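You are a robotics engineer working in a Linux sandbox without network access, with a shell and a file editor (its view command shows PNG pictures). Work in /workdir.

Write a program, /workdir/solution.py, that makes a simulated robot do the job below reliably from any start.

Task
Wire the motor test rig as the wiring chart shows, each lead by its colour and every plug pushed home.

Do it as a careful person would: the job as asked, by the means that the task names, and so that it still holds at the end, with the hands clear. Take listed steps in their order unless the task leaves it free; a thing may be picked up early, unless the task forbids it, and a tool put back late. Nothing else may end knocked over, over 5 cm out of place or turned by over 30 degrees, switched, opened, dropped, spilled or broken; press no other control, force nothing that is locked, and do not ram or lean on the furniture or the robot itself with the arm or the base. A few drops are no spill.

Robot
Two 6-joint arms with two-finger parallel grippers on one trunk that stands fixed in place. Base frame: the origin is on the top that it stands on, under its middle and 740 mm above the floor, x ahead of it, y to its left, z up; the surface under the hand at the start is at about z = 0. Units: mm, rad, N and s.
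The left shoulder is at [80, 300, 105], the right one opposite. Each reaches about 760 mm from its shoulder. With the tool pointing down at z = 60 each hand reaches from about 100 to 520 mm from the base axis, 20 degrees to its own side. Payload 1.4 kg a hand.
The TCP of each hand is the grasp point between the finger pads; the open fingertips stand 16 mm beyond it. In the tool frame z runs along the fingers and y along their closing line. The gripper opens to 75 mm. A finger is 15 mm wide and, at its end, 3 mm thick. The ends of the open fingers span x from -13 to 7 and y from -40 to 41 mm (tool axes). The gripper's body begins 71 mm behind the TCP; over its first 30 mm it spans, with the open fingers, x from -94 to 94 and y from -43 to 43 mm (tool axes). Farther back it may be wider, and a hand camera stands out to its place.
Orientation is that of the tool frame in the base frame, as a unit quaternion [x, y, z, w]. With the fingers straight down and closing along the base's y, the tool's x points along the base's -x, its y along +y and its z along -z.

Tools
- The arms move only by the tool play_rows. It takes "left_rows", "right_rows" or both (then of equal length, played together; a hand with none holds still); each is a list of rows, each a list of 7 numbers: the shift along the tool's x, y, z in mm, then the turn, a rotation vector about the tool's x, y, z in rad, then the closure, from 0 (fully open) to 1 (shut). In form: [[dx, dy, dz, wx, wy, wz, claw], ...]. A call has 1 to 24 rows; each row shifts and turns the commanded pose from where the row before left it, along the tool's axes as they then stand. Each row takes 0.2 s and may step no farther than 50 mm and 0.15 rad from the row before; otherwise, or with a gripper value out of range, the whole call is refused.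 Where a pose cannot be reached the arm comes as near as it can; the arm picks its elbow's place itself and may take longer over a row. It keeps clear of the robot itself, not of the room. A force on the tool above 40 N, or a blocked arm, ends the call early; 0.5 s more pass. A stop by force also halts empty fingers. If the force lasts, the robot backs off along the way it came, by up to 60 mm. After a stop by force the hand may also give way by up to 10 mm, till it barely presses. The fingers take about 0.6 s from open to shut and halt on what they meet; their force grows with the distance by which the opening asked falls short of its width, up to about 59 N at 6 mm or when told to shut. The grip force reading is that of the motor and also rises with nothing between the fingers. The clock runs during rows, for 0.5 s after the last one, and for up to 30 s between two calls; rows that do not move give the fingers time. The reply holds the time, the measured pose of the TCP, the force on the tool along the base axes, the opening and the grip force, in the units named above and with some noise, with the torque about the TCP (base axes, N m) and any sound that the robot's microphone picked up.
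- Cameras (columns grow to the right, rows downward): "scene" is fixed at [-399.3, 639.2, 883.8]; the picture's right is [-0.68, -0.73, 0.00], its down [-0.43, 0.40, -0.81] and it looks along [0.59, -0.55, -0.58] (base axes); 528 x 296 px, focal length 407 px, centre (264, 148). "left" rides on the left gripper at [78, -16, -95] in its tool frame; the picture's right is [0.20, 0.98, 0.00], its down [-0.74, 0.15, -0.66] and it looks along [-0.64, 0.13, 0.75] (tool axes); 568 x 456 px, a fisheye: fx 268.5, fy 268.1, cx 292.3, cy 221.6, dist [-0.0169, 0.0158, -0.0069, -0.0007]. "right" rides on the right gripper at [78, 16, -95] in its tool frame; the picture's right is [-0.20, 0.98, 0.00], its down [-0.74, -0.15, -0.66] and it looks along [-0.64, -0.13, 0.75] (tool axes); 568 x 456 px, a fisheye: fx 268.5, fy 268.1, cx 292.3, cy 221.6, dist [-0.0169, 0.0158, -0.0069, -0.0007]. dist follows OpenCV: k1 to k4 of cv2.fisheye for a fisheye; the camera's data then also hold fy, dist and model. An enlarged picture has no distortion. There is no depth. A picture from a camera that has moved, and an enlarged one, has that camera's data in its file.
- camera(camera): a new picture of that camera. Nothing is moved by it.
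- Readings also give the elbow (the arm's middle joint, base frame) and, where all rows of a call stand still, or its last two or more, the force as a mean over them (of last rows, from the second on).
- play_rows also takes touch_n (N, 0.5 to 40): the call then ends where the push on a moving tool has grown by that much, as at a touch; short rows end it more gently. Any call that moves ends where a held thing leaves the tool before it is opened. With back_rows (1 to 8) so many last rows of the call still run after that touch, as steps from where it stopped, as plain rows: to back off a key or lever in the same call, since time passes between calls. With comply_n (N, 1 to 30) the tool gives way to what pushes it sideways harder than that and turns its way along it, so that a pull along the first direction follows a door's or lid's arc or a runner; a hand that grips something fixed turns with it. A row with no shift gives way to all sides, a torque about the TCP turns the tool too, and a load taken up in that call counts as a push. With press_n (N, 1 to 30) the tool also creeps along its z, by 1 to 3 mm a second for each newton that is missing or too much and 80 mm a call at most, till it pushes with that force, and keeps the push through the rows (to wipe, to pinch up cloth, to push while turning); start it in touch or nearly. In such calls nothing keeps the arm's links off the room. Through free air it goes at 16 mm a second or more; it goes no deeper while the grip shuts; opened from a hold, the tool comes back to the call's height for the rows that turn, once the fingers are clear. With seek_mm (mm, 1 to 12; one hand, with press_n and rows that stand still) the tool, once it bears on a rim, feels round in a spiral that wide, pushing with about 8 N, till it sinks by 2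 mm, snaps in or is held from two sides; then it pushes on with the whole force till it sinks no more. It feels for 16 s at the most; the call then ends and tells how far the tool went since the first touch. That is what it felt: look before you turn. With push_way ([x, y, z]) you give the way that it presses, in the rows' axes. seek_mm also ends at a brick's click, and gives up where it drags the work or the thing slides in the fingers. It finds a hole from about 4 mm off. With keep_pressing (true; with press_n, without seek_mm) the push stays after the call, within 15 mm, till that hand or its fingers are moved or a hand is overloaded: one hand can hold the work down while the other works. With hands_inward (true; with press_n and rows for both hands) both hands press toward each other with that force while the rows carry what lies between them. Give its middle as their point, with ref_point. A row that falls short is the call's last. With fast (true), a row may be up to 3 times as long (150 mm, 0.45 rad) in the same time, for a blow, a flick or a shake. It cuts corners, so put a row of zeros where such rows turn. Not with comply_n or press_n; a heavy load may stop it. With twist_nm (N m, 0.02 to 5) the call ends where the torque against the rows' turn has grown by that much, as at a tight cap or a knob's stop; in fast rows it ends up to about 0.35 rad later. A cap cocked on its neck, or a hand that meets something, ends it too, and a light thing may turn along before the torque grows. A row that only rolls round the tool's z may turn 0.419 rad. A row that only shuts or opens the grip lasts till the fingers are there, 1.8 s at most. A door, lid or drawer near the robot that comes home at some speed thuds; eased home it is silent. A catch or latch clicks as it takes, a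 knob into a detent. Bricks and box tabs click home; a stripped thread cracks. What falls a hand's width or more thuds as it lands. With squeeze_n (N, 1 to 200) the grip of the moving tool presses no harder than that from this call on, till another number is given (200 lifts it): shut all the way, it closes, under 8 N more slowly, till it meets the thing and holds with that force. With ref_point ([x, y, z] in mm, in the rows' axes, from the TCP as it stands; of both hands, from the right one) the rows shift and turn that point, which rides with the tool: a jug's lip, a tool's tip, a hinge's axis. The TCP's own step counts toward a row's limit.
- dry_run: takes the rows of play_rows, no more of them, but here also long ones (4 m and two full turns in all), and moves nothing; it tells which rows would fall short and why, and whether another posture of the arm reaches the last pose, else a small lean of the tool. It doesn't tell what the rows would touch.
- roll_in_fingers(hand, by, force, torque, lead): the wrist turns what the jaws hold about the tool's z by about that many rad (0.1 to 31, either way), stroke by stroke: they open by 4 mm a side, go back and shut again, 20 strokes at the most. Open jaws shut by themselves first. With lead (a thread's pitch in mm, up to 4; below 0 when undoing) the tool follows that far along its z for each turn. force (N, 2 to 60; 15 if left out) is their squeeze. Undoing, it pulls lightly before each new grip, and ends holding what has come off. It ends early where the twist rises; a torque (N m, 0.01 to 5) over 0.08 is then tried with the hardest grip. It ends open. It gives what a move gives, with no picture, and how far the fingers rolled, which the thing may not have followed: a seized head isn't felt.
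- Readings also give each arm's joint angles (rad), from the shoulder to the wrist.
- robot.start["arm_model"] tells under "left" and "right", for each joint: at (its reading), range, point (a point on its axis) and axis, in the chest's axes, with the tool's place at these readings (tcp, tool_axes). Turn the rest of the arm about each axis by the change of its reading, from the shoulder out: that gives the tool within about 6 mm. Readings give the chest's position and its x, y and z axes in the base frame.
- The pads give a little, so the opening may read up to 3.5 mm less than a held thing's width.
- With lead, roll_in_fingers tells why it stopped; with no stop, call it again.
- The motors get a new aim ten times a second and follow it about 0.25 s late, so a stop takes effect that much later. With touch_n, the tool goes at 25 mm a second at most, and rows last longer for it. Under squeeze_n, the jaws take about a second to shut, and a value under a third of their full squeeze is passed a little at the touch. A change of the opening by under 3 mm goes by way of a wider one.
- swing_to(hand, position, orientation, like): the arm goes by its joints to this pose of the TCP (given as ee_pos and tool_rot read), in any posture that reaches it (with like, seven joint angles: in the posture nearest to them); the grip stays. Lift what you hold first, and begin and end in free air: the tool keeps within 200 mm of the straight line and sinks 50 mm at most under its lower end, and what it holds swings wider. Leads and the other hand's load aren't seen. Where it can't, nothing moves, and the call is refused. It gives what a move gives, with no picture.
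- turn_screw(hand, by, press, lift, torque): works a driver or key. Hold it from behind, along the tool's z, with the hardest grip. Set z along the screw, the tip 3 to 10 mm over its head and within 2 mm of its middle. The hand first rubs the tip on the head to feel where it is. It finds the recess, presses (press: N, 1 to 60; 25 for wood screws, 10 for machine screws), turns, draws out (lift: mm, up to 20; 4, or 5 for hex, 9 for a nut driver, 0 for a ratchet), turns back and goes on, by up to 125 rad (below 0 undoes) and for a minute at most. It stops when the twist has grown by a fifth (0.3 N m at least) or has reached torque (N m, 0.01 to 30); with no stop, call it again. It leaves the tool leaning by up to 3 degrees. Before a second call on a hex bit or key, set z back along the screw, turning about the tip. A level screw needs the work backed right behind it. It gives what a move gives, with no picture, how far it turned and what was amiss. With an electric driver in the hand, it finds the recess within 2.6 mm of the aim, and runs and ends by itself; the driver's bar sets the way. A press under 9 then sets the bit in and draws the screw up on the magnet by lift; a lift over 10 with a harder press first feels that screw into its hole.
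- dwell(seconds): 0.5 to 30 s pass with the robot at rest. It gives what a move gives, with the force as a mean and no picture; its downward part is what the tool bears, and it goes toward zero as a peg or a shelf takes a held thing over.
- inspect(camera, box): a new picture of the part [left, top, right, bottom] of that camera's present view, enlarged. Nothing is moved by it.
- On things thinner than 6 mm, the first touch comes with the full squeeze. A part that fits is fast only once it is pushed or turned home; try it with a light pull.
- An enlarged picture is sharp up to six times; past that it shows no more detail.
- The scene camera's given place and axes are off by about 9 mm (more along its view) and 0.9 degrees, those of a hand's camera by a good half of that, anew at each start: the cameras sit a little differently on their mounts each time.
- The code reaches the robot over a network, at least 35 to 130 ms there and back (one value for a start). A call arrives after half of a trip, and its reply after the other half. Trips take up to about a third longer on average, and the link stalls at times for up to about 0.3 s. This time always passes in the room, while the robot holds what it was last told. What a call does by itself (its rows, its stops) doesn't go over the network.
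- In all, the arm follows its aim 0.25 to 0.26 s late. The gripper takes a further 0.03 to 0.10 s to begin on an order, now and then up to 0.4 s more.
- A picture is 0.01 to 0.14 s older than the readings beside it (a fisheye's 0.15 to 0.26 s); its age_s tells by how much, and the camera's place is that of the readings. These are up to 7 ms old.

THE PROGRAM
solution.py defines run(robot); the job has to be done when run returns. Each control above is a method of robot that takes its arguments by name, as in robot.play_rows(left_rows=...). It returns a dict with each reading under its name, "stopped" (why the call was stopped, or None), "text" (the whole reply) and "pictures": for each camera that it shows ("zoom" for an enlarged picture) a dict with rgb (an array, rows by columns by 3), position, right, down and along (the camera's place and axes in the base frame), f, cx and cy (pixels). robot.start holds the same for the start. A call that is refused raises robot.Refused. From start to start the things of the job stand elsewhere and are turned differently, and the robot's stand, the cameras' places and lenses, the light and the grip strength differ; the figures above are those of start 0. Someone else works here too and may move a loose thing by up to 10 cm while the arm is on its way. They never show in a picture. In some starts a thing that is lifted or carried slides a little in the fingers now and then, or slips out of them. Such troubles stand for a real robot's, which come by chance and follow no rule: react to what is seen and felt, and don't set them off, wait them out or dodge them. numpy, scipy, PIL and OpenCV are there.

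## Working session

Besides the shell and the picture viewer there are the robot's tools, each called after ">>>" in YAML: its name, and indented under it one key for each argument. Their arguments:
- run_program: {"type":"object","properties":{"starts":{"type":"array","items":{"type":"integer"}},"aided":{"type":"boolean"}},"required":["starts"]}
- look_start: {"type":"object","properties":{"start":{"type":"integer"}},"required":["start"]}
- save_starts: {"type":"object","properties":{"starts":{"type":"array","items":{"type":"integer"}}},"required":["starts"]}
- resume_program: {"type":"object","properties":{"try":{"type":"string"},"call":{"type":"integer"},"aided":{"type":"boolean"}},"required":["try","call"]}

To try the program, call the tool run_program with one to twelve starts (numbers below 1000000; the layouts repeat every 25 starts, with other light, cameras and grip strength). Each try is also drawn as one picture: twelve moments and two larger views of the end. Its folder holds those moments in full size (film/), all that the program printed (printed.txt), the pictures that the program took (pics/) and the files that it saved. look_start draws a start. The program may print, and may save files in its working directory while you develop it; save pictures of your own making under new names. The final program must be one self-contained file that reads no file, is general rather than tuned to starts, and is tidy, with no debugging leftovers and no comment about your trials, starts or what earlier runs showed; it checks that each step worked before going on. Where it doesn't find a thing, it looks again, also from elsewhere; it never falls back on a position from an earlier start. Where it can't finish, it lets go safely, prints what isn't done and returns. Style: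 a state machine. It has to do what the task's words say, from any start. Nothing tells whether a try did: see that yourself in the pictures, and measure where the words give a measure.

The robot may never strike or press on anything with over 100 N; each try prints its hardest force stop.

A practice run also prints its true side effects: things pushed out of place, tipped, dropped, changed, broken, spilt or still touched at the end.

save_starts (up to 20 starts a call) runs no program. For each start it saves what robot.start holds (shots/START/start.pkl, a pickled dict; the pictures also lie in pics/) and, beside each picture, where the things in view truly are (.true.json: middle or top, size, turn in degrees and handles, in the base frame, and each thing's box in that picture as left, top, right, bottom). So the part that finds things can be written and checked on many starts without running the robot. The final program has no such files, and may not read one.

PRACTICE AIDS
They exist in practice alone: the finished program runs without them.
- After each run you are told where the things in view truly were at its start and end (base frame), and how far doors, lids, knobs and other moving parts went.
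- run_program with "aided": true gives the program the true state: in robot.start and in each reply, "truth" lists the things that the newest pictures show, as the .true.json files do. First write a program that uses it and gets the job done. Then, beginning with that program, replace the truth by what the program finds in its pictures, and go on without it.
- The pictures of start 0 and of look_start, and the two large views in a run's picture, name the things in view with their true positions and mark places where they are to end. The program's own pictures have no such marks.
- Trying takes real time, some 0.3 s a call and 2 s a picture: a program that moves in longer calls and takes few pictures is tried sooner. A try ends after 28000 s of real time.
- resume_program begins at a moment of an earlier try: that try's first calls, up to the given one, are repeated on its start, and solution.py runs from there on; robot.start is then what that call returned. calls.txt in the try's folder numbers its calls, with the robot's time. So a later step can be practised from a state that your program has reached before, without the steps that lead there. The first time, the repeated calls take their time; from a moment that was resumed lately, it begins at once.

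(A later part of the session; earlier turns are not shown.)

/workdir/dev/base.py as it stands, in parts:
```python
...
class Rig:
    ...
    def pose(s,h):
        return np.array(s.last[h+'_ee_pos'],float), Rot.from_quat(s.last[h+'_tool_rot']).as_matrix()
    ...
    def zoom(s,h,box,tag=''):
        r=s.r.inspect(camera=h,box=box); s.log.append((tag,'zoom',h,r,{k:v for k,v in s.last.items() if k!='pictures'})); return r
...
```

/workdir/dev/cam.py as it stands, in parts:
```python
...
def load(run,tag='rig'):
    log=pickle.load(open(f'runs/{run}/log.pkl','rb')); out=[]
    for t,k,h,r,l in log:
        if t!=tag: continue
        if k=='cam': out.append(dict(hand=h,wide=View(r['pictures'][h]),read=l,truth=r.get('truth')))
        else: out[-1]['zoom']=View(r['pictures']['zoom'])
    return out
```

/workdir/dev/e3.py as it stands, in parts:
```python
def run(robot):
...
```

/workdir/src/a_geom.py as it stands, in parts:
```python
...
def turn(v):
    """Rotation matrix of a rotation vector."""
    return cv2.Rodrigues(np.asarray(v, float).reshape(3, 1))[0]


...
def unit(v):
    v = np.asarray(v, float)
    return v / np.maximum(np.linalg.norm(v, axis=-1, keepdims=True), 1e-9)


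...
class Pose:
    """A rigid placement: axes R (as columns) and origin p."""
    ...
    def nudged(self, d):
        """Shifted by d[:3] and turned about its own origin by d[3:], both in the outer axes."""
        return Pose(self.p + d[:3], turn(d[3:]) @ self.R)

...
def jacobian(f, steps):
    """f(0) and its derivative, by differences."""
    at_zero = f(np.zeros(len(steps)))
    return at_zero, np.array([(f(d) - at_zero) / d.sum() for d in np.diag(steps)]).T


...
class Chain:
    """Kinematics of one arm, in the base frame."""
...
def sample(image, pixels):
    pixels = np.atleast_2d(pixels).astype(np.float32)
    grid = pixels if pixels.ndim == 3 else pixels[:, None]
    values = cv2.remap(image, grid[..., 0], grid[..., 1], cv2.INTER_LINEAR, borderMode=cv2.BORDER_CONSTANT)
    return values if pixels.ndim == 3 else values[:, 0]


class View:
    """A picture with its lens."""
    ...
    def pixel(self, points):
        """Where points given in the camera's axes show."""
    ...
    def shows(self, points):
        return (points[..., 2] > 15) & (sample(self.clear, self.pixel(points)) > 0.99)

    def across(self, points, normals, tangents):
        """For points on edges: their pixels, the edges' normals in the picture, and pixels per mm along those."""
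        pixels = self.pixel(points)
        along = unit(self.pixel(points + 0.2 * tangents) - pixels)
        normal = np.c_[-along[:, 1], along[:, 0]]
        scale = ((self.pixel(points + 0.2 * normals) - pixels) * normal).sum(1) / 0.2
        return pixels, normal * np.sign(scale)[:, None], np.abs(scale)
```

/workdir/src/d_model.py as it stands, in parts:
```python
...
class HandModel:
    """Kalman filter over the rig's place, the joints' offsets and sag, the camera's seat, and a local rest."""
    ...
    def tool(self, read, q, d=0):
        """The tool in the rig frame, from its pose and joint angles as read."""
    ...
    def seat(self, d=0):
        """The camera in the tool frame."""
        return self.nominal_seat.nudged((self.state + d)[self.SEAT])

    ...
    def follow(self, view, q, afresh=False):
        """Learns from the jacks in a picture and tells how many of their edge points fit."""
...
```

View /workdir/tmp/a.png

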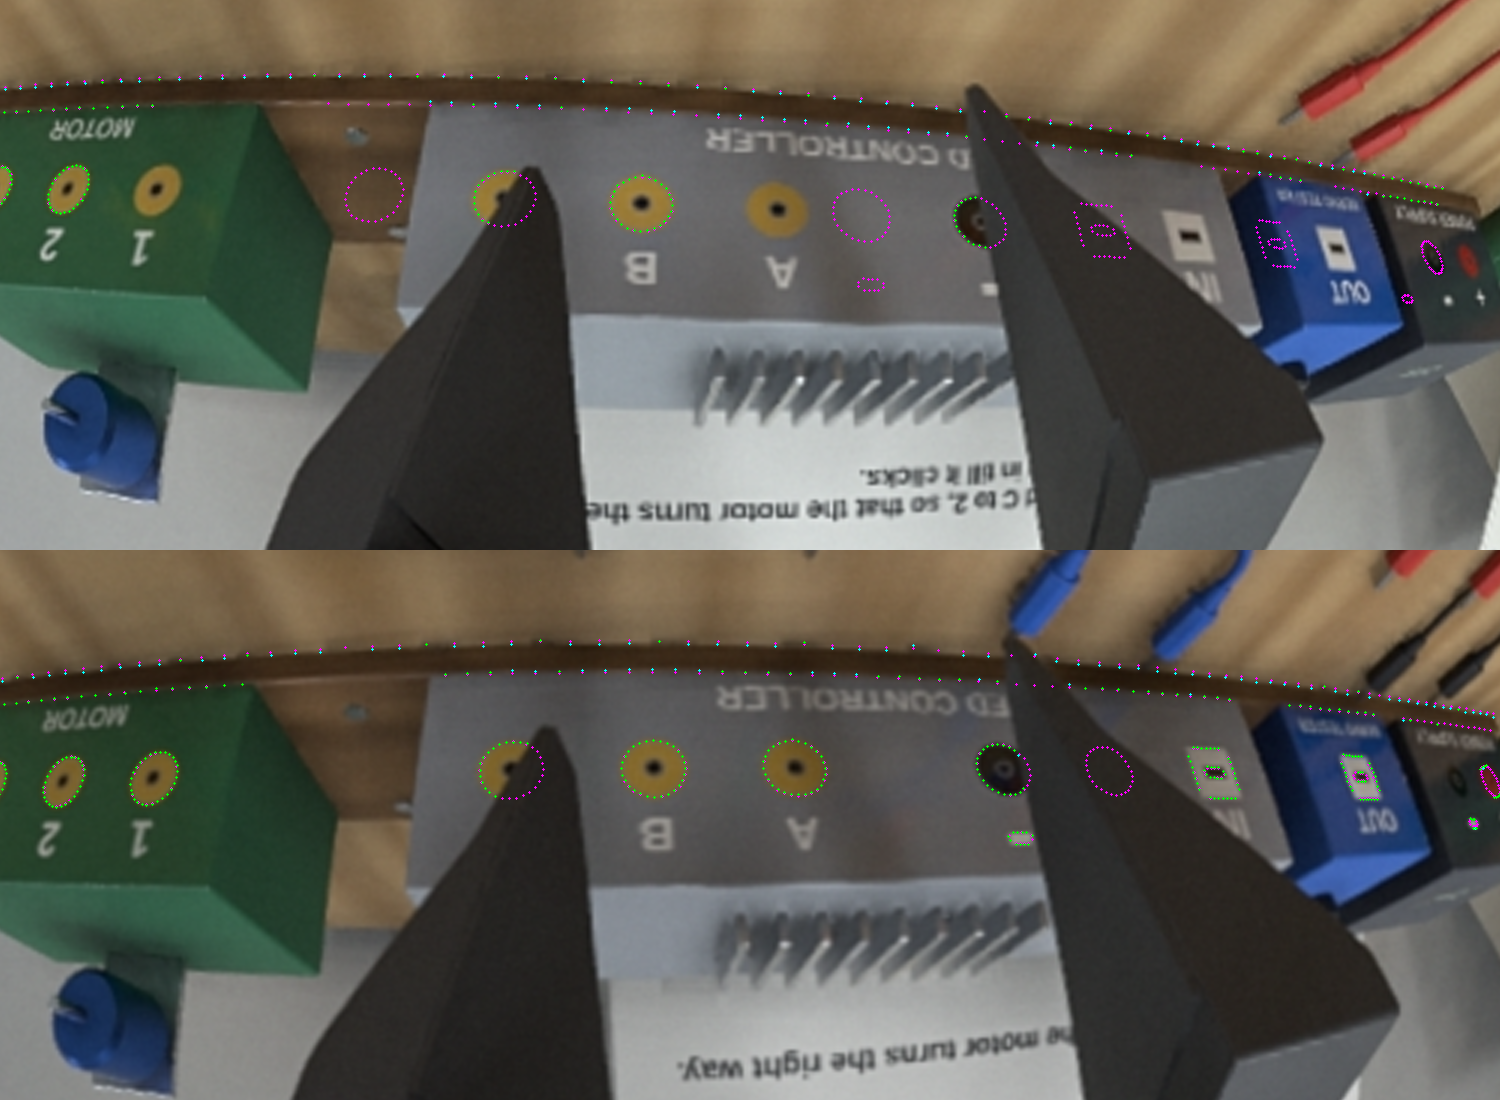

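```bash
cd /workdir; cat > tmp/lib.py <<'EOF'
import pickle,time,sys,os,json
from PIL import Image
src=''.join(open(f'/workdir/src/{n}.py').read() for n in ('a_geom','b_rig','c_plug','d_model') if os.path.exists(f'/workdir/src/{n}.py')); exec(src)
np.set_printoptions(suppress=True,linewidth=200,precision=2)
def survey(run):
    log=[l for l in pickle.load(open(f'runs/{run}/log.pkl','rb')) if l[0]=='rig']
    st=pickle.load(open(f"shots/{run.split('start')[1]}/start.pkl",'rb')); M={}; out=[]
    for h in HANDS:
        read=Pose(st[h+'_ee_pos'],Rotation.from_quat(st[h+'_tool_rot']).as_matrix())
        m=M[h]=HandModel(Chain(st['arm_model'][h],st['chest position']),read.inv()*View(st['pictures'][h]).as_read); m.ok=False
        L=[(log[i],log[i+1]) for i in range(0,len(log),2) if log[i][2]==h][::-1]; L[0],L[1]=L[1],L[0]
        for rep in range(2):
          for (t,k,_,r,l),z in L:
            v=View(r['pictures'][h]); q=np.array(l[h+'_joint angles'])[m.chain.joints]; read=v.as_read*m.nominal_seat.inv()
            n=m.follow(v,q,afresh=not m.ok); m.ok=True
            v.tool=m.tool(read,q); v.camera=v.tool*m.seat(); v.n=n; v.hand=h; v.rgb=r['pictures'][h]['rgb']; v.read=read; v.q=q
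            v.zoom=View(z[3]['pictures']['zoom']); v.zoom.camera=v.camera; v.zoom.tool=v.tool; v.zoom.rgb=z[3]['pictures']['zoom']['rgb']
            if rep: out.append(v)
    return M,out
def ray(v,u):
    m=(np.asarray(u,float)-v.centre)/v.focal
    if v.dist is None: return unit(np.r_[m,1])
    d=np.linalg.norm(m); th=d
    for _ in range(6): th=d/np.polyval([*v.dist[::-1],1],th**2)
    return np.r_[m*np.sin(th)/d,np.cos(th)]
EOF
cat > tmp/t7.py <<'EOF'
exec(open('tmp/lib.py').read())
M,V=survey('005_start0')
for h in HANDS: print(h,M[h].state[:3],np.degrees(M[h].state[3:12]),'seat',M[h].state[12:15],np.degrees(M[h].state[15:18]),[v.n for v in V if v.hand==h])
log=[l for l in pickle.load(open('runs/007_start0/log.pkl','rb')) if l[0]=='tip' and l[1]=='cam']
ims=[]
for l in log:
    im=cv2.resize(np.clip(l[3]['pictures']['right']['rgb']*1.0,0,110).astype(np.float32)*2.3,None,fx=3,fy=3,interpolation=cv2.INTER_CUBIC).clip(0,255).astype(np.uint8)
    for x in range(100,500,20): cv2.line(im,(x*3+1,0),(x*3+1,2000),(0,90,255) if x%100==0 else (120,160,200),1)
    for y in range(140,460,20): cv2.line(im,(0,y*3+1),(2000,y*3+1),(0,90,255) if y%100==0 else (120,160,200),1)
    ims.append(im[450:1200,300:1500])
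cv2.imwrite('tmp/a.png',np.vstack([ims[0],ims[2]])[...,::-1])
pickle.dump(M['right'].seat().__dict__,open('tmp/seat0.pkl','wb'))
EOF
python3 tmp/t7.py
```

```text
left [457.11 255.6    0.02] [-1.55  0.51 -0.85 -3.23 -1.65 -1.97 -0.68 -1.33 -0.09] seat [-9.27  4.48 -0.15] [ 0.12  0.47 -0.07] [262, 117, 128, 115, 79, 178, 171, 244, 235]
right [449.48 235.73  -0.02] [-1.03  0.39 -1.3   1.31 -0.12 -2.35 -0.36 -1.26 -0.31] seat [-4.26  2.54 -5.21] [ 0.32 -0.27 -0.29] [338, 254, 159, 218, 225, 213, 202, 267, 185, 159, 140, 121]
```

View /workdir/tmp/a.png

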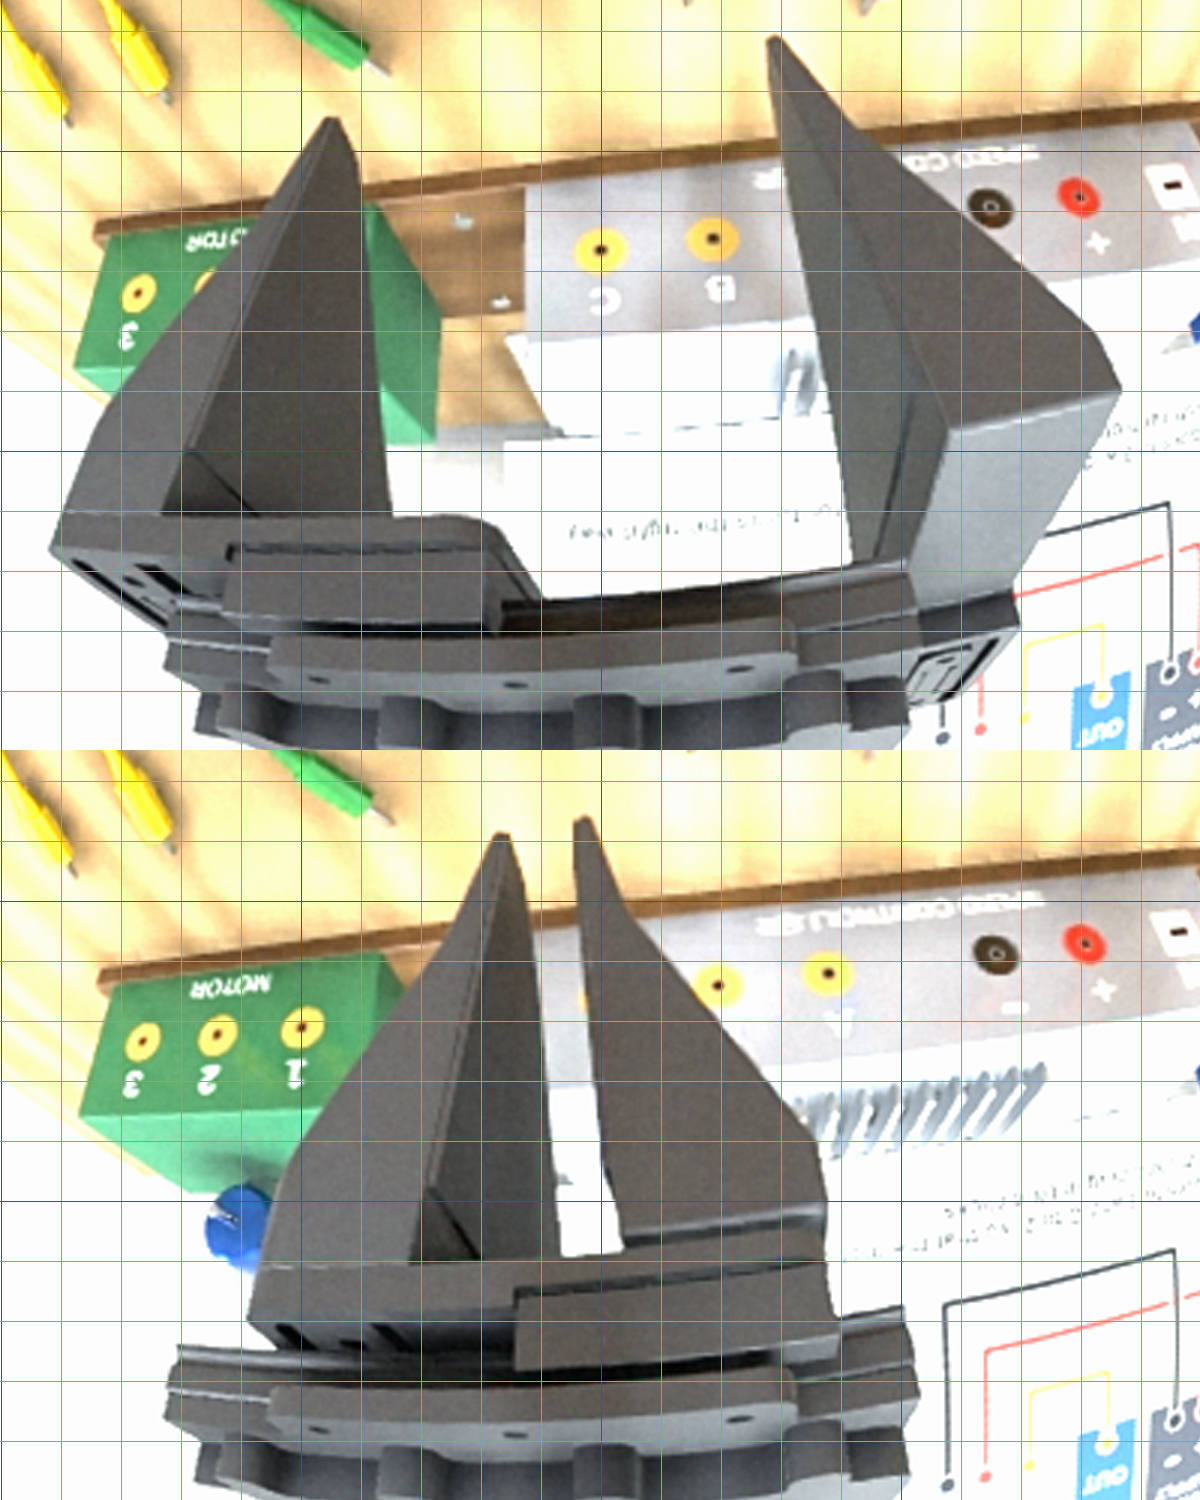

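```bash
cd /workdir; cat > tmp/t8.py <<'EOF'
exec(open('tmp/lib.py').read())
seat=Pose(**pickle.load(open('tmp/seat0.pkl','rb')))
log=[l for l in pickle.load(open('runs/007_start0/log.pkl','rb')) if l[0]=='tip' and l[1]=='cam']
v=View(log[0][3]['pictures']['right']); w=[l[4]['right_gripper_width'] for l in log]; print(w)
def R(p): return seat.R@ray(v,[100+p[0]/3-.33,150+p[1]/3-.33])
for name,s,a,b in [('apex',1,(775,36),(585,67)),('o1',1,(1098,335),(815,390)),('o2',1,(1121,388),(827,453)),('ir',1,(948,431),(612,480)),('kink',1,(850,125),(632,165)),
 ('apex',-1,(332,117),(502,83)),('padend',-1,(190,448),(428,437)),('o1',-1,(103,412),(287,415)),('fk',-1,(352,152),(522,122))]:
    A=[];B=[]
    for p,ww in ((a,w[0]),(b,w[2])):
        r=R(p); P=np.eye(3)-np.outer(r,r); A.append(P); B.append(P@(seat.p-s*ww/2*Y))
    x,res=np.linalg.lstsq(np.vstack(A),np.hstack(B),rcond=None)[:2]; print(name,s,x,res)
U=turn(np.radians(155)*Y)
for p in [(332,117),(340,120),(352,152),(362,200),(375,330),(392,517),(322,122),(290,200),(190,448)]:
    r=R(p); x=seat.p+r*(-37.5-seat.p[1])/r[1]; print(p,x,'upright',U@x)
EOF
python3 tmp/t8.py
```

```text
[75.0, 38.1, 11.1]
apex 1 [ 6.89  0.53 15.77] [0.06]
o1 1 [  7.9   23.73 -53.93] [0.]
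o2 1 [  7.48  23.65 -60.92] [0.05]
ir 1 [  8.88   3.36 -61.83] [0.01]
kink 1 [ 4.57  6.73 -8.78] [0.66]
apex -1 [ 5.83 -2.87 16.51] [0.02]
padend -1 [  5.85  -5.87 -52.85] [0.]
o1 -1 [  2.86 -27.04 -45.34] [1.09]
fk -1 [-1.04 -0.91 14.18] [0.]
(332, 117) [  9.06 -37.5   10.86] upright [ -3.62 -37.5  -13.67]
(340, 120) [  6.73 -37.5   13.22] upright [ -0.52 -37.5  -14.82]
(352, 152) [  0.18 -37.5   12.39] upright [  5.08 -37.5  -11.31]
(362, 200) [ -7.52 -37.5    8.02] upright [ 10.2 -37.5  -4.1]
(375, 330) [-23.09 -37.5   -9.48] upright [ 16.92 -37.5   18.35]
(392, 517) [-42.21 -37.5  -36.69] upright [ 22.75 -37.5   51.09]
(322, 122) [ 10.93 -37.5    6.74] upright [ -7.06 -37.5  -10.73]
(290, 200) [ 10.72 -37.5  -13.02] upright [-15.22 -37.5    7.27]
(190, 448) [ 12.28 -37.5  -57.25] upright [-35.33 -37.5   46.7 ]
```

```bash
cd /workdir; cat > src/c_plug.py <<'EOF'


# ---------------------------------------------------------------- the plugs

TINTS = {  # (log R/G, log B/G) of each lead, less that of the table
    "red": (0.85, 0.17), "orange": (0.37, -0.45), "yellow": (-0.03, -0.8),
    "green": (-0.75, -0.25), "blue": (-0.6, 0.83), "black": (-0.17, 0.28),
}


class Shape:
    """A kind of plug.  Its frame sits in the body's front face, x along the pin, z up."""

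    def __init__(self, section, body, pin, boot):
        self.body, self.pin, self.boot = body, pin, boot
        self.half = np.max(section)
        circle = np.array([(np.cos(a), np.sin(a)) for a in np.arange(12) * np.pi / 6])
        self.parts = [np.array([(x, y, z) for x, ring in rings for y, z in ring]) for rings in (
            [(0, section), (-body, section)],
            [(-body, 3.75 * circle), (-body - boot, 2.75 * circle)],
            [(-body - boot, 2.2 * circle), (-body - boot - 30, 6 * circle)])]


def section(half, flat):
    return np.array([(a * y, b * z) for y, z in ((half, flat), (flat, half)) for a in (-1, 1) for b in (-1, 1)])


BANANA = Shape(section(5.5, 2.28), body=26.0, pin=13.0, boot=11.0)
BLADE = Shape(section(6.0, 5.2), body=24.0, pin=7.0, boot=11.0)


def shape_of(colour):
    return BLADE if colour == "orange" else BANANA


def tint_of(rgb):
    """Log R/G, log B/G and log brightness."""
    level = np.log(rgb + 8)
    return np.stack([level[..., 0] - level[..., 1], level[..., 2] - level[..., 1], level.mean(-1)], -1)


def colour_mask(view, colour):
    """1 where the picture has a lead's colour."""
    tint = tint_of(view.image) - view.wood
    hue, level = tint[..., :2], tint[..., 2]
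    if colour == "black":
        mask = (np.linalg.norm(hue - TINTS["black"], axis=-1) < 0.22) & (level < -0.25)
    else:
        names = [name for name in TINTS if name != "black"]
        share = hue @ unit([TINTS[name] for name in names]).T
        own = share[..., names.index(colour)]
        mask = (own >= share.max(-1)) & (own > (0.55 if colour == "blue" else 0.42) * np.hypot(*TINTS[colour]))
    return cv2.GaussianBlur(mask.astype(np.float32), (0, 0), 0.6)


def lying(x, y, heading, shape):
    return Pose([x, y, shape.half], turn(heading * Z))


def spot_plugs(view, colour):
    """Rough poses and scores of what looks like a plug of this colour on the table, the best first."""
    shape, mask, into_camera = shape_of(colour), colour_mask(view, colour) * view.clear, view.camera.inv()
    xs, ys = np.arange(-380, -6, 1.0), view.camera.p[1] + np.arange(-420, 420, 1.0)
    table = np.stack(np.broadcast_arrays(xs[:, None], ys[None], shape.half), -1)
    flat = sample(mask, view.pixel(into_camera(table))) > 0.5
    flat &= unit(view.camera.p - table)[..., 2] > 0.3
    depth = cv2.distanceTransform(flat.astype(np.uint8), cv2.DIST_L2, 3)
    ridge = (depth > 2.5) & (depth < 16) & (depth > cv2.dilate(depth, np.ones((5, 5))) - 1.5)
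    middles = table[::2, ::2][ridge[::2, ::2]]
    middles = middles[::len(middles) // 2500 + 1]
    if not len(middles):
        return []
    end, side = shape.body / 2, shape.half
    groups = [[(a, b) for a in np.linspace(3 - end, end - 3, 5) for b in (1.8 - side, 0, side - 1.8)],
              [(a, b) for a in np.linspace(3 - end, end - 3, 4) for b in (-side - 3, side + 3)],
              [(a, b) for a in (0, 3) for b in (-3.5, -1.5, 1.5, 3.5)],
              [(-end - a, 0) for a in (6, 10, 14, 18)],
              [(-end - a, b) for a in (12, 16) for b in (-5, 5)]]
    offsets, ends = np.concatenate(groups), np.cumsum([len(group) for group in groups])
    sight, headings, scores = unit(middles - view.camera.p), np.arange(48) * np.pi / 24, []
    for heading in headings:
        axis = turn(heading * Z) @ X
        sideways = np.cross(axis, sight)
        along = np.tile(offsets[:, 0], (len(middles), 1))
        along[:, ends[1]:ends[2]] += (end + 2.5 + side * np.abs(sight @ axis) / np.linalg.norm(sideways, axis=1))[:, None]
        points = middles[:, None] + along[..., None] * axis + offsets[:, 1, None] * unit(sideways)[:, None]
        seen = np.split(sample(mask, view.pixel(into_camera(points))), ends[:-1], axis=1)
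        body, flank, front, boot, waist = (group.mean(1) for group in seen)
        scores.append(body * (1 - flank) * (1 - front) * (0.5 + 0.5 * boot) * (1 - 0.6 * waist))
    scores = np.array(scores)
    best, found = scores.max(0), []
    while len(found) < 5 and best.max() > 0.4:
        i = best.argmax()
        plug = lying(*middles[i, :2], headings[scores[:, i].argmax()], shape) * Pose(end * X)
        found.append((plug, best[i]))
        best[(np.abs(plug.inv()(middles) + end * X)[:, :2] < (end + 8, side + 3)).all(1)] = 0
    return found


def outline(shape, eye):
    """Points on the plug's outline as seen from eye (plug frame): place, outward normal, tangent."""
    axes = np.linalg.svd(-(eye + shape.body / 2 * X)[None])[2]

    def flat(points):
        seen = (points - eye) @ axes.T
        return (seen[:, 1:] / np.abs(seen[:, :1]) * 100).astype(np.float32)

    hulls = [part[cv2.convexHull(flat(part), returnPoints=False)[:, 0]] for part in shape.parts]
    rims, rows = [flat(hull) for hull in hulls], []
    for k, hull in enumerate(hulls[:2]):
        for a, b in zip(hull, np.roll(hull, -1, 0)):
            tangent = unit(b - a)
            normal = unit(np.cross(tangent, a - eye))
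            normal *= np.sign(normal @ (a - hull.mean(0)))
            count = int(np.linalg.norm(np.cross(b - a, unit(a - eye))) / 0.9)
            for t in (np.arange(count) + 1) / (count + 1):
                point = a + t * (b - a)
                beside = flat((point + 0.8 * normal)[None])[0].tolist()
                if all(cv2.pointPolygonTest(rim, beside, False) < 0 for j, rim in enumerate(rims) if j != k):
                    rows.append((point, normal, tangent))
    return np.array(rows).transpose(1, 0, 2)


def match_outline(view, mask, in_camera, shape, reach):
    """Looks up to reach mm to either side of each outline point for the end of the plug's colour."""
    points, normals, tangents = outline(shape, in_camera.inv().p)
    pixels, normal, scale = view.across(in_camera(points), normals @ in_camera.R.T, tangents @ in_camera.R.T)
    offsets = (reach * scale + 2)[:, None] * np.linspace(-1, 1, 61)
    lines = pixels[:, None] + offsets[..., None] * normal[:, None]
    level, clear = sample(mask, lines), sample(view.clear, lines) > 0.99
    falls = (level[:, :-1] >= 0.5) & (level[:, 1:] < 0.5) & clear[:, :-1] & clear[:, 1:]
    row, best = np.arange(len(points)), np.where(falls, np.abs(offsets[:, 1:]), np.inf).argmin(1)
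    between = (level[row, best] - 0.5) / np.maximum(level[row, best] - level[row, best + 1], 1e-6)
    found = pixels + (offsets[row, best] + between * (offsets[:, 1] - offsets[:, 0]))[:, None] * normal
    good = falls.any(1)
    return points[good], found[good], normal[good], scale[good], int(clear[:, 30].sum())


def fit_plug(sights, colour, guess, sigma, reaches=(4, 2.5, 1.5, 1.0)):
    """Fits a plug to pictures, each with its camera's pose.  sigma tells how far (plug axes) it may be from the guess.

    Gives the pose, the share of the outline in view that fits, and the number of points that do.
    """
    shape, nudge, prior = shape_of(colour), np.zeros(6), np.diag(1 / np.square(sigma))
    masks = [colour_mask(view, colour) for view, _ in sights]

    def placed(d=0):
        return guess * Pose().nudged(nudge + d)

    for reach in reaches:
        matches = [match_outline(view, mask, camera.inv() * placed(), shape, reach)
                   for (view, camera), mask in zip(sights, masks)]

        def misses(d):
            return np.concatenate([((view.pixel((camera.inv() * placed(d))(points)) - found) * normal).sum(1) / scale
                                   for (view, camera), (points, found, normal, scale, _) in zip(sights, matches)])

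        miss, J = jacobian(misses, POSE_STEPS)
        doubt = np.hypot(0.25, 0.5 / np.concatenate([match[3] for match in matches]))
        step = np.zeros(6)
        for slack in np.geomspace(reach, reach / 4, 6):
            weights = 1 / (1 + (miss + J @ step) ** 2 / (doubt ** 2 + slack ** 2)) ** 2 / (1.5 * doubt) ** 2
            step = np.linalg.solve(J.T @ (weights[:, None] * J) + prior, -J.T @ (weights * miss) - prior @ nudge)
        nudge = nudge + step
    fitting = int((np.abs(miss + J @ step) < 2 * doubt).sum())
    return placed(), fitting / max(1, sum(match[4] for match in matches)), fitting


def table_tint(view):
    """The tint of the bare table in front of the rig, or None if too little of it shows."""
    xs, ys = np.meshgrid(np.arange(-260, -15, 6.0), view.camera.p[1] + np.arange(-150, 150, 6.0))
    points = view.camera.inv()(np.c_[xs.ravel(), ys.ravel(), np.zeros(xs.size)])
    tints = tint_of(sample(view.image, view.pixel(points))[view.shows(points)])
    tints = tints[(tints[:, 0] > 0) & (tints[:, 0] < 0.45) & (tints[:, 1] < -0.05) & (tints[:, 1] > -0.6)]
    return np.median(tints, 0) if len(tints) > 60 else None
EOF
cat >> tmp/lib.py <<'EOF'
def draw_plug(im,v,cam,plug,colour,col=(255,0,255),S=1):
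    sh=shape_of(colour); ic=cam.inv()*plug; pts=outline(sh,ic.inv().p)[0]
    for u in v.pixel(ic(np.r_[pts,[[sh.pin,0,0]]])): cv2.circle(im,tuple(int(round(x)) for x in (u+.5)*S-.5),1,col,-1)
EOF
cat > tmp/t9.py <<'EOF'
exec(open('tmp/lib.py').read())
ims=[]
for run in ('005_start0','006_start3','006_start9','006_start12'):
    M,V=survey(run)
    for v in V: v.wood=v.zoom.wood=table_tint(v)
    pickle.dump([(v.__dict__|{'zoom':v.zoom.__dict__}) for v in V],open(f'tmp/V_{run}.pkl','wb'))
    for v in (V[0],V[9]):
        S=2; im=cv2.resize(v.rgb,None,fx=S,fy=S,interpolation=cv2.INTER_CUBIC); t0=time.time()
        for c in TINTS:
            for p,s in spot_plugs(v,c):
                p2,share,n=fit_plug([(v,v.camera)],c,p,[4,4,.1,.01,.01,.2])
                print(run,v.hand,c,p.p[:2],round(np.degrees(p.heading)),round(s,2),'->',p2.p[:2],round(np.degrees(p2.heading),1),round(share,2),n)
                draw_plug(im,v,v.camera,p2,c,(255,0,255) if s*share>.5 else (0,255,255),S)
        print(time.time()-t0,v.wood)
        ims.append(im[:500])
cv2.imwrite('tmp/a.png',np.vstack([np.hstack(ims[i:i+2]) for i in range(0,8,2)])[...,::-1])
EOF
python3 tmp/t9.py
```

```text
005_start0 left red [ -39.44 -166.69] -15 0.97 -> [ -41.6  -167.45] -18.2 1.0 79
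005_start0 left red [ -19.44 -110.69] -15 0.95 -> [ -21.5  -111.66] -17.3 0.99 78
005_start0 left orange [ -88.41 -264.22] 15 0.93 -> [ -90.07 -265.08] 15.0 0.85 81
005_start0 left orange [-102.41 -206.22] 15 0.87 -> [-106.07 -206.89] 16.6 0.87 80
005_start0 left orange [-146.   -213.33] 180 0.48 -> [-143.78 -211.3 ] 176.2 0.5 32
005_start0 left orange [-134.   -271.33] 180 0.44 -> [-127.57 -267.44] 171.2 0.36 32
005_start0 left blue [ -77.44 -348.69] -15 0.97 -> [ -77.64 -349.69] -16.2 0.99 80
005_start0 left black [-97.99  35.65] 23 0.91 -> [-100.14   32.93] 20.7 0.61 49
005_start0 left black [-93.99 -24.35] 23 0.89 -> [-94.58 -23.68] 22.2 0.57 45
0.9671242237091064 [ 0.25 -0.34  4.83]
005_start0 right red [ -19.44 -112.62] -15 0.97 -> [ -21.71 -112.89] -16.9 1.0 94
005_start0 right red [ -39.44 -168.62] -15 0.96 -> [ -41.12 -169.12] -18.5 1.0 90
005_start0 right orange [ -86.41 -264.15] 15 0.99 -> [ -89.84 -266.28] 13.2 0.93 79
005_start0 right orange [-106.41 -208.15] 15 0.94 -> [-105.91 -207.63] 15.3 0.89 77
005_start0 right yellow [ -77.11 -652.95] -8 0.96 -> [ -78.83 -651.68] -6.5 0.95 84
005_start0 right yellow [ -79.   -599.25] 0 0.95 -> [ -80.35 -599.14] 1.1 0.82 76
005_start0 right yellow [-126.01 -642.28] 158 0.47 -> [-120.16 -641.21] 154.9 0.51 44
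005_start0 right green [-100.74 -474.75] 30 0.99 -> [-101.24 -474.8 ] 30.9 0.98 93
005_start0 right green [ -70.74 -520.75] 30 0.97 -> [ -72.73 -521.81] 30.1 0.98 95
005_start0 right blue [ -75.44 -350.62] -15 0.98 -> [ -77.61 -351.21] -16.5 1.0 85
005_start0 right blue [ -85.44 -408.62] -15 0.96 -> [ -87.88 -409.15] -18.6 1.0 85
1.0961532592773438 [ 0.17 -0.3   4.77]
006_start3 left red [ -83.   -167.84] 0 0.96 -> [ -84.27 -166.77] 3.4 1.0 82
006_start3 left red [ -85.   -107.84] 0 0.95 -> [ -87.13 -106.76] 3.9 0.98 82
006_start3 left orange [ -94.41 -242.95] -15 0.91 -> [ -93.6  -240.95] -9.0 0.92 76
006_start3 left orange [-137.09 -229.25] 158 0.47 -> [-135.02 -228.87] 156.3 0.41 28
006_start3 left orange [ -96.41 -302.95] -15 0.47 -> [-104.92 -299.13] -7.6 0.93 50
006_start3 left green [ -59.   -371.84] 0 0.97 -> [ -60.22 -370.93] 2.3 1.0 91
006_start3 left blue [ -17.11 -239.54] -8 0.97 -> [ -20.37 -238.27] -5.7 0.99 75
006_start3 left blue [ -25.   -295.84] 0 0.91 -> [ -26.18 -297.21] -4.7 1.0 74
006_start3 left blue [-112.3  -310.95] 82 0.53 -> [-114.01 -307.45] 84.4 0.29 23
006_start3 left blue [ -64.56 -230.48] 165 0.49 -> [ -62.73 -230.24] 163.2 0.47 37
006_start3 left blue [ -99.   -293.84] 180 0.43 -> [-102.3  -294.58] 179.1 0.15 12
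006_start3 left black [-15.11 -46.15] 7 0.87 -> [-16.62 -45.81] 7.1 0.7 52
006_start3 left black [ -13.11 -106.15] 7 0.86 -> [ -14.16 -107.2 ] 4.5 0.92 70
1.3277087211608887 [ 0.15 -0.24  4.74]
006_start3 right red [ -83. -170.] 0 0.96 -> [ -83.66 -168.11] 2.5 1.0 87
006_start3 right orange [ -90.1  -241.57] -8 0.93 -> [ -93.02 -242.32] -11.3 0.91 86
006_start3 right orange [ -98.1  -299.57] -8 0.9 -> [-104.08 -300.43] -10.3 0.88 80
006_start3 right orange [-142. -296.] 180 0.53 -> [-139.63 -298.51] -173.7 0.47 34
006_start3 right orange [-133.9  -239.57] -172 0.46 -> [-130.62 -242.42] -167.5 0.31 27
006_start3 right yellow [-121.11 -565.7 ] -8 0.84 -> [-125.   -564.55] -6.9 0.67 59
006_start3 right yellow [-169. -562.] 180 0.44 -> [-164.75 -564.75] -172.0 0.55 41
006_start3 right green [ -59. -374.] 0 0.95 -> [ -59.79 -372.46] 1.9 1.0 83
006_start3 right green [ -53. -432.] 0 0.94 -> [ -57.31 -431.8 ] 2.7 1.0 82
006_start3 right blue [ -17.11 -241.7 ] -8 0.97 -> [ -19.97 -240.03] -6.0 1.0 80
006_start3 right blue [ -25.11 -299.7 ] -8 0.94 -> [ -25.53 -298.97] -5.3 1.0 80
006_start3 right blue [ -97.99 -315.03] 23 0.48 -> [ -95.17 -310.17] 31.1 0.25 22
006_start3 right blue [ -84.09 -285.69] 53 0.46 -> [ -81.14 -279.04] 55.4 0.3 26
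006_start3 right blue [ -66.56 -232.64] 165 0.43 -> [ -62.89 -229.6 ] 158.6 0.43 39
006_start3 right black [ -11.11 -106.3 ] 7 0.73 -> [ -12.49 -107.13] 6.9 0.85 74
006_start3 right black [-15.44 -44.64] 15 0.68 -> [-16.34 -44.58] 11.9 0.63 52
1.6560921669006348 [ 0.18 -0.28  4.64]
006_start9 left red [ -47.44 -147.6 ] 15 0.99 -> [ -49.35 -149.01] 13.5 0.99 75
006_start9 left red [-59.44 -89.6 ] 15 0.97 -> [-62.79 -91.33] 12.6 1.0 80
006_start9 left orange [ -68.1 -239.4] 7 0.98 -> [ -69.86 -239.27] 7.9 0.87 72
006_start9 left orange [ -60.1 -297.4] 7 0.94 -> [ -62.12 -298.3 ] 8.1 0.88 75
006_start9 left orange [-103.9 -299.4] 172 0.51 -> [-104.13 -298.6 ] 173.1 0.35 29
006_start9 left orange [-113.09 -249.56] -158 0.46 -> [-108.97 -248.22] -161.7 0.43 36
006_start9 left green [ -83.44 -456.33] -15 0.5 -> [ -82.36 -453.02] -6.8 0.38 31
006_start9 left blue [ -39.   -352.97] 0 0.99 -> [ -41.04 -352.98] 0.8 1.0 79
006_start9 left blue [ -39.   -412.97] 0 0.98 -> [ -40.33 -412.29] 1.3 1.0 83
006_start9 left black [-57.   -46.97] 0 0.81 -> [-57.34 -44.32] 5.8 0.69 61
006_start9 left black [-57.    13.03] 0 0.76 -> [-59.71  16.41] 6.7 0.57 51
006_start9 left black [-105.     13.03] 180 0.4 -> [-101.7    17.17] 177.5 0.44 40
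1.006237268447876 [ 0.16 -0.23  4.89]
006_start9 right red [ -40.74 -143.58] 30 0.61 -> [ -40.59 -146.05] 23.1 0.56 33
006_start9 right orange [ -66.1  -240.51] 7 0.88 -> [ -69.72 -241.76] 4.1 0.87 80
006_start9 right orange [ -58.1  -298.51] 7 0.82 -> [ -61.78 -300.16] 5.2 0.87 74
006_start9 right orange [-108.39 -252.08] -150 0.45 -> [-105.36 -252.09] -150.3 0.33 27
006_start9 right orange [-101.09 -308.67] -158 0.41 -> [ -96.17 -309.05] -154.6 0.35 28
006_start9 right yellow [ -53.   -606.08] 0 0.98 -> [ -55.83 -605.16] 2.5 0.83 74
006_start9 right yellow [ -55.   -546.08] 0 0.97 -> [ -55.49 -546.72] -2.1 0.78 62
006_start9 right yellow [-179.   -544.08] 180 0.46 -> [-184.99 -547.98] -173.3 0.36 25
006_start9 right yellow [-106.56 -551.44] -165 0.41 -> [-103.43 -552.37] -163.4 0.39 34
006_start9 right yellow [-102.56 -600.71] 165 0.4 -> [ -99.98 -601.51] 167.4 0.43 33
006_start9 right green [ -85.11 -510.38] 7 1.0 -> [ -86.14 -510.52] 8.2 0.99 83
006_start9 right green [ -93.11 -452.38] 7 0.98 -> [ -94.29 -451.68] 7.4 1.0 87
006_start9 right blue [ -37.   -414.08] 0 0.99 -> [ -40.15 -414.27] 0.9 1.0 80
006_start9 right blue [ -39.   -354.08] 0 0.96 -> [ -41.54 -354.88] 0.3 0.99 78
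1.1821753978729248 [ 0.21 -0.27  5.01]
006_start12 left red [ -15.99 -182.72] 23 0.98 -> [ -18.21 -182.4 ] 24.0 0.98 92
006_start12 left red [ -41.99 -128.72] 23 0.97 -> [ -45.04 -129.  ] 25.8 0.99 89
006_start12 left orange [ -77.61 -207.69] 30 0.61 -> [ -77.91 -206.11] 35.4 0.77 79
006_start12 left orange [ -76.   -263.69] 180 0.45 -> [ -68.  -269.9] -152.0 0.68 59
006_start12 left black [-131.69  -15.61] -38 0.83 -> [-135.05  -13.8 ] -38.2 0.81 77
0.8404388427734375 [ 0.24 -0.32  4.77]
006_start12 right red [ -13.99 -183.58] 23 0.96 -> [ -18.89 -184.17] 25.8 0.99 77
006_start12 right red [ -43.99 -131.58] 23 0.94 -> [ -44.79 -130.56] 26.0 1.0 80
006_start12 right red [ -56.31 -206.47] -142 0.47 -> [ -53.28 -205.74] -141.6 0.49 41
006_start12 right orange [ -77.61 -208.56] 30 0.94 -> [ -78.09 -208.1 ] 34.0 0.89 79
006_start12 right orange [ -45.61 -258.56] 30 0.8 -> [ -46.81 -258.6 ] 34.6 0.86 81
006_start12 right yellow [ -29.   -620.56] 0 0.87 -> [ -30.8  -619.58] 3.3 0.93 83
006_start12 right green [ -94.74 -372.06] 30 0.99 -> [ -95.3  -371.45] 31.1 0.95 91
006_start12 right green [ -66.74 -424.06] 30 0.97 -> [ -66.35 -423.84] 29.9 0.97 96
006_start12 right blue [ -29.   -378.56] 0 0.97 -> [ -30.   -379.03] -0.2 1.0 86
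006_start12 right blue [ -29.   -318.56] 0 0.96 -> [ -29.93 -319.4 ] -0.3 1.0 78
1.2794559001922607 [ 0.34 -0.39  4.61]
```

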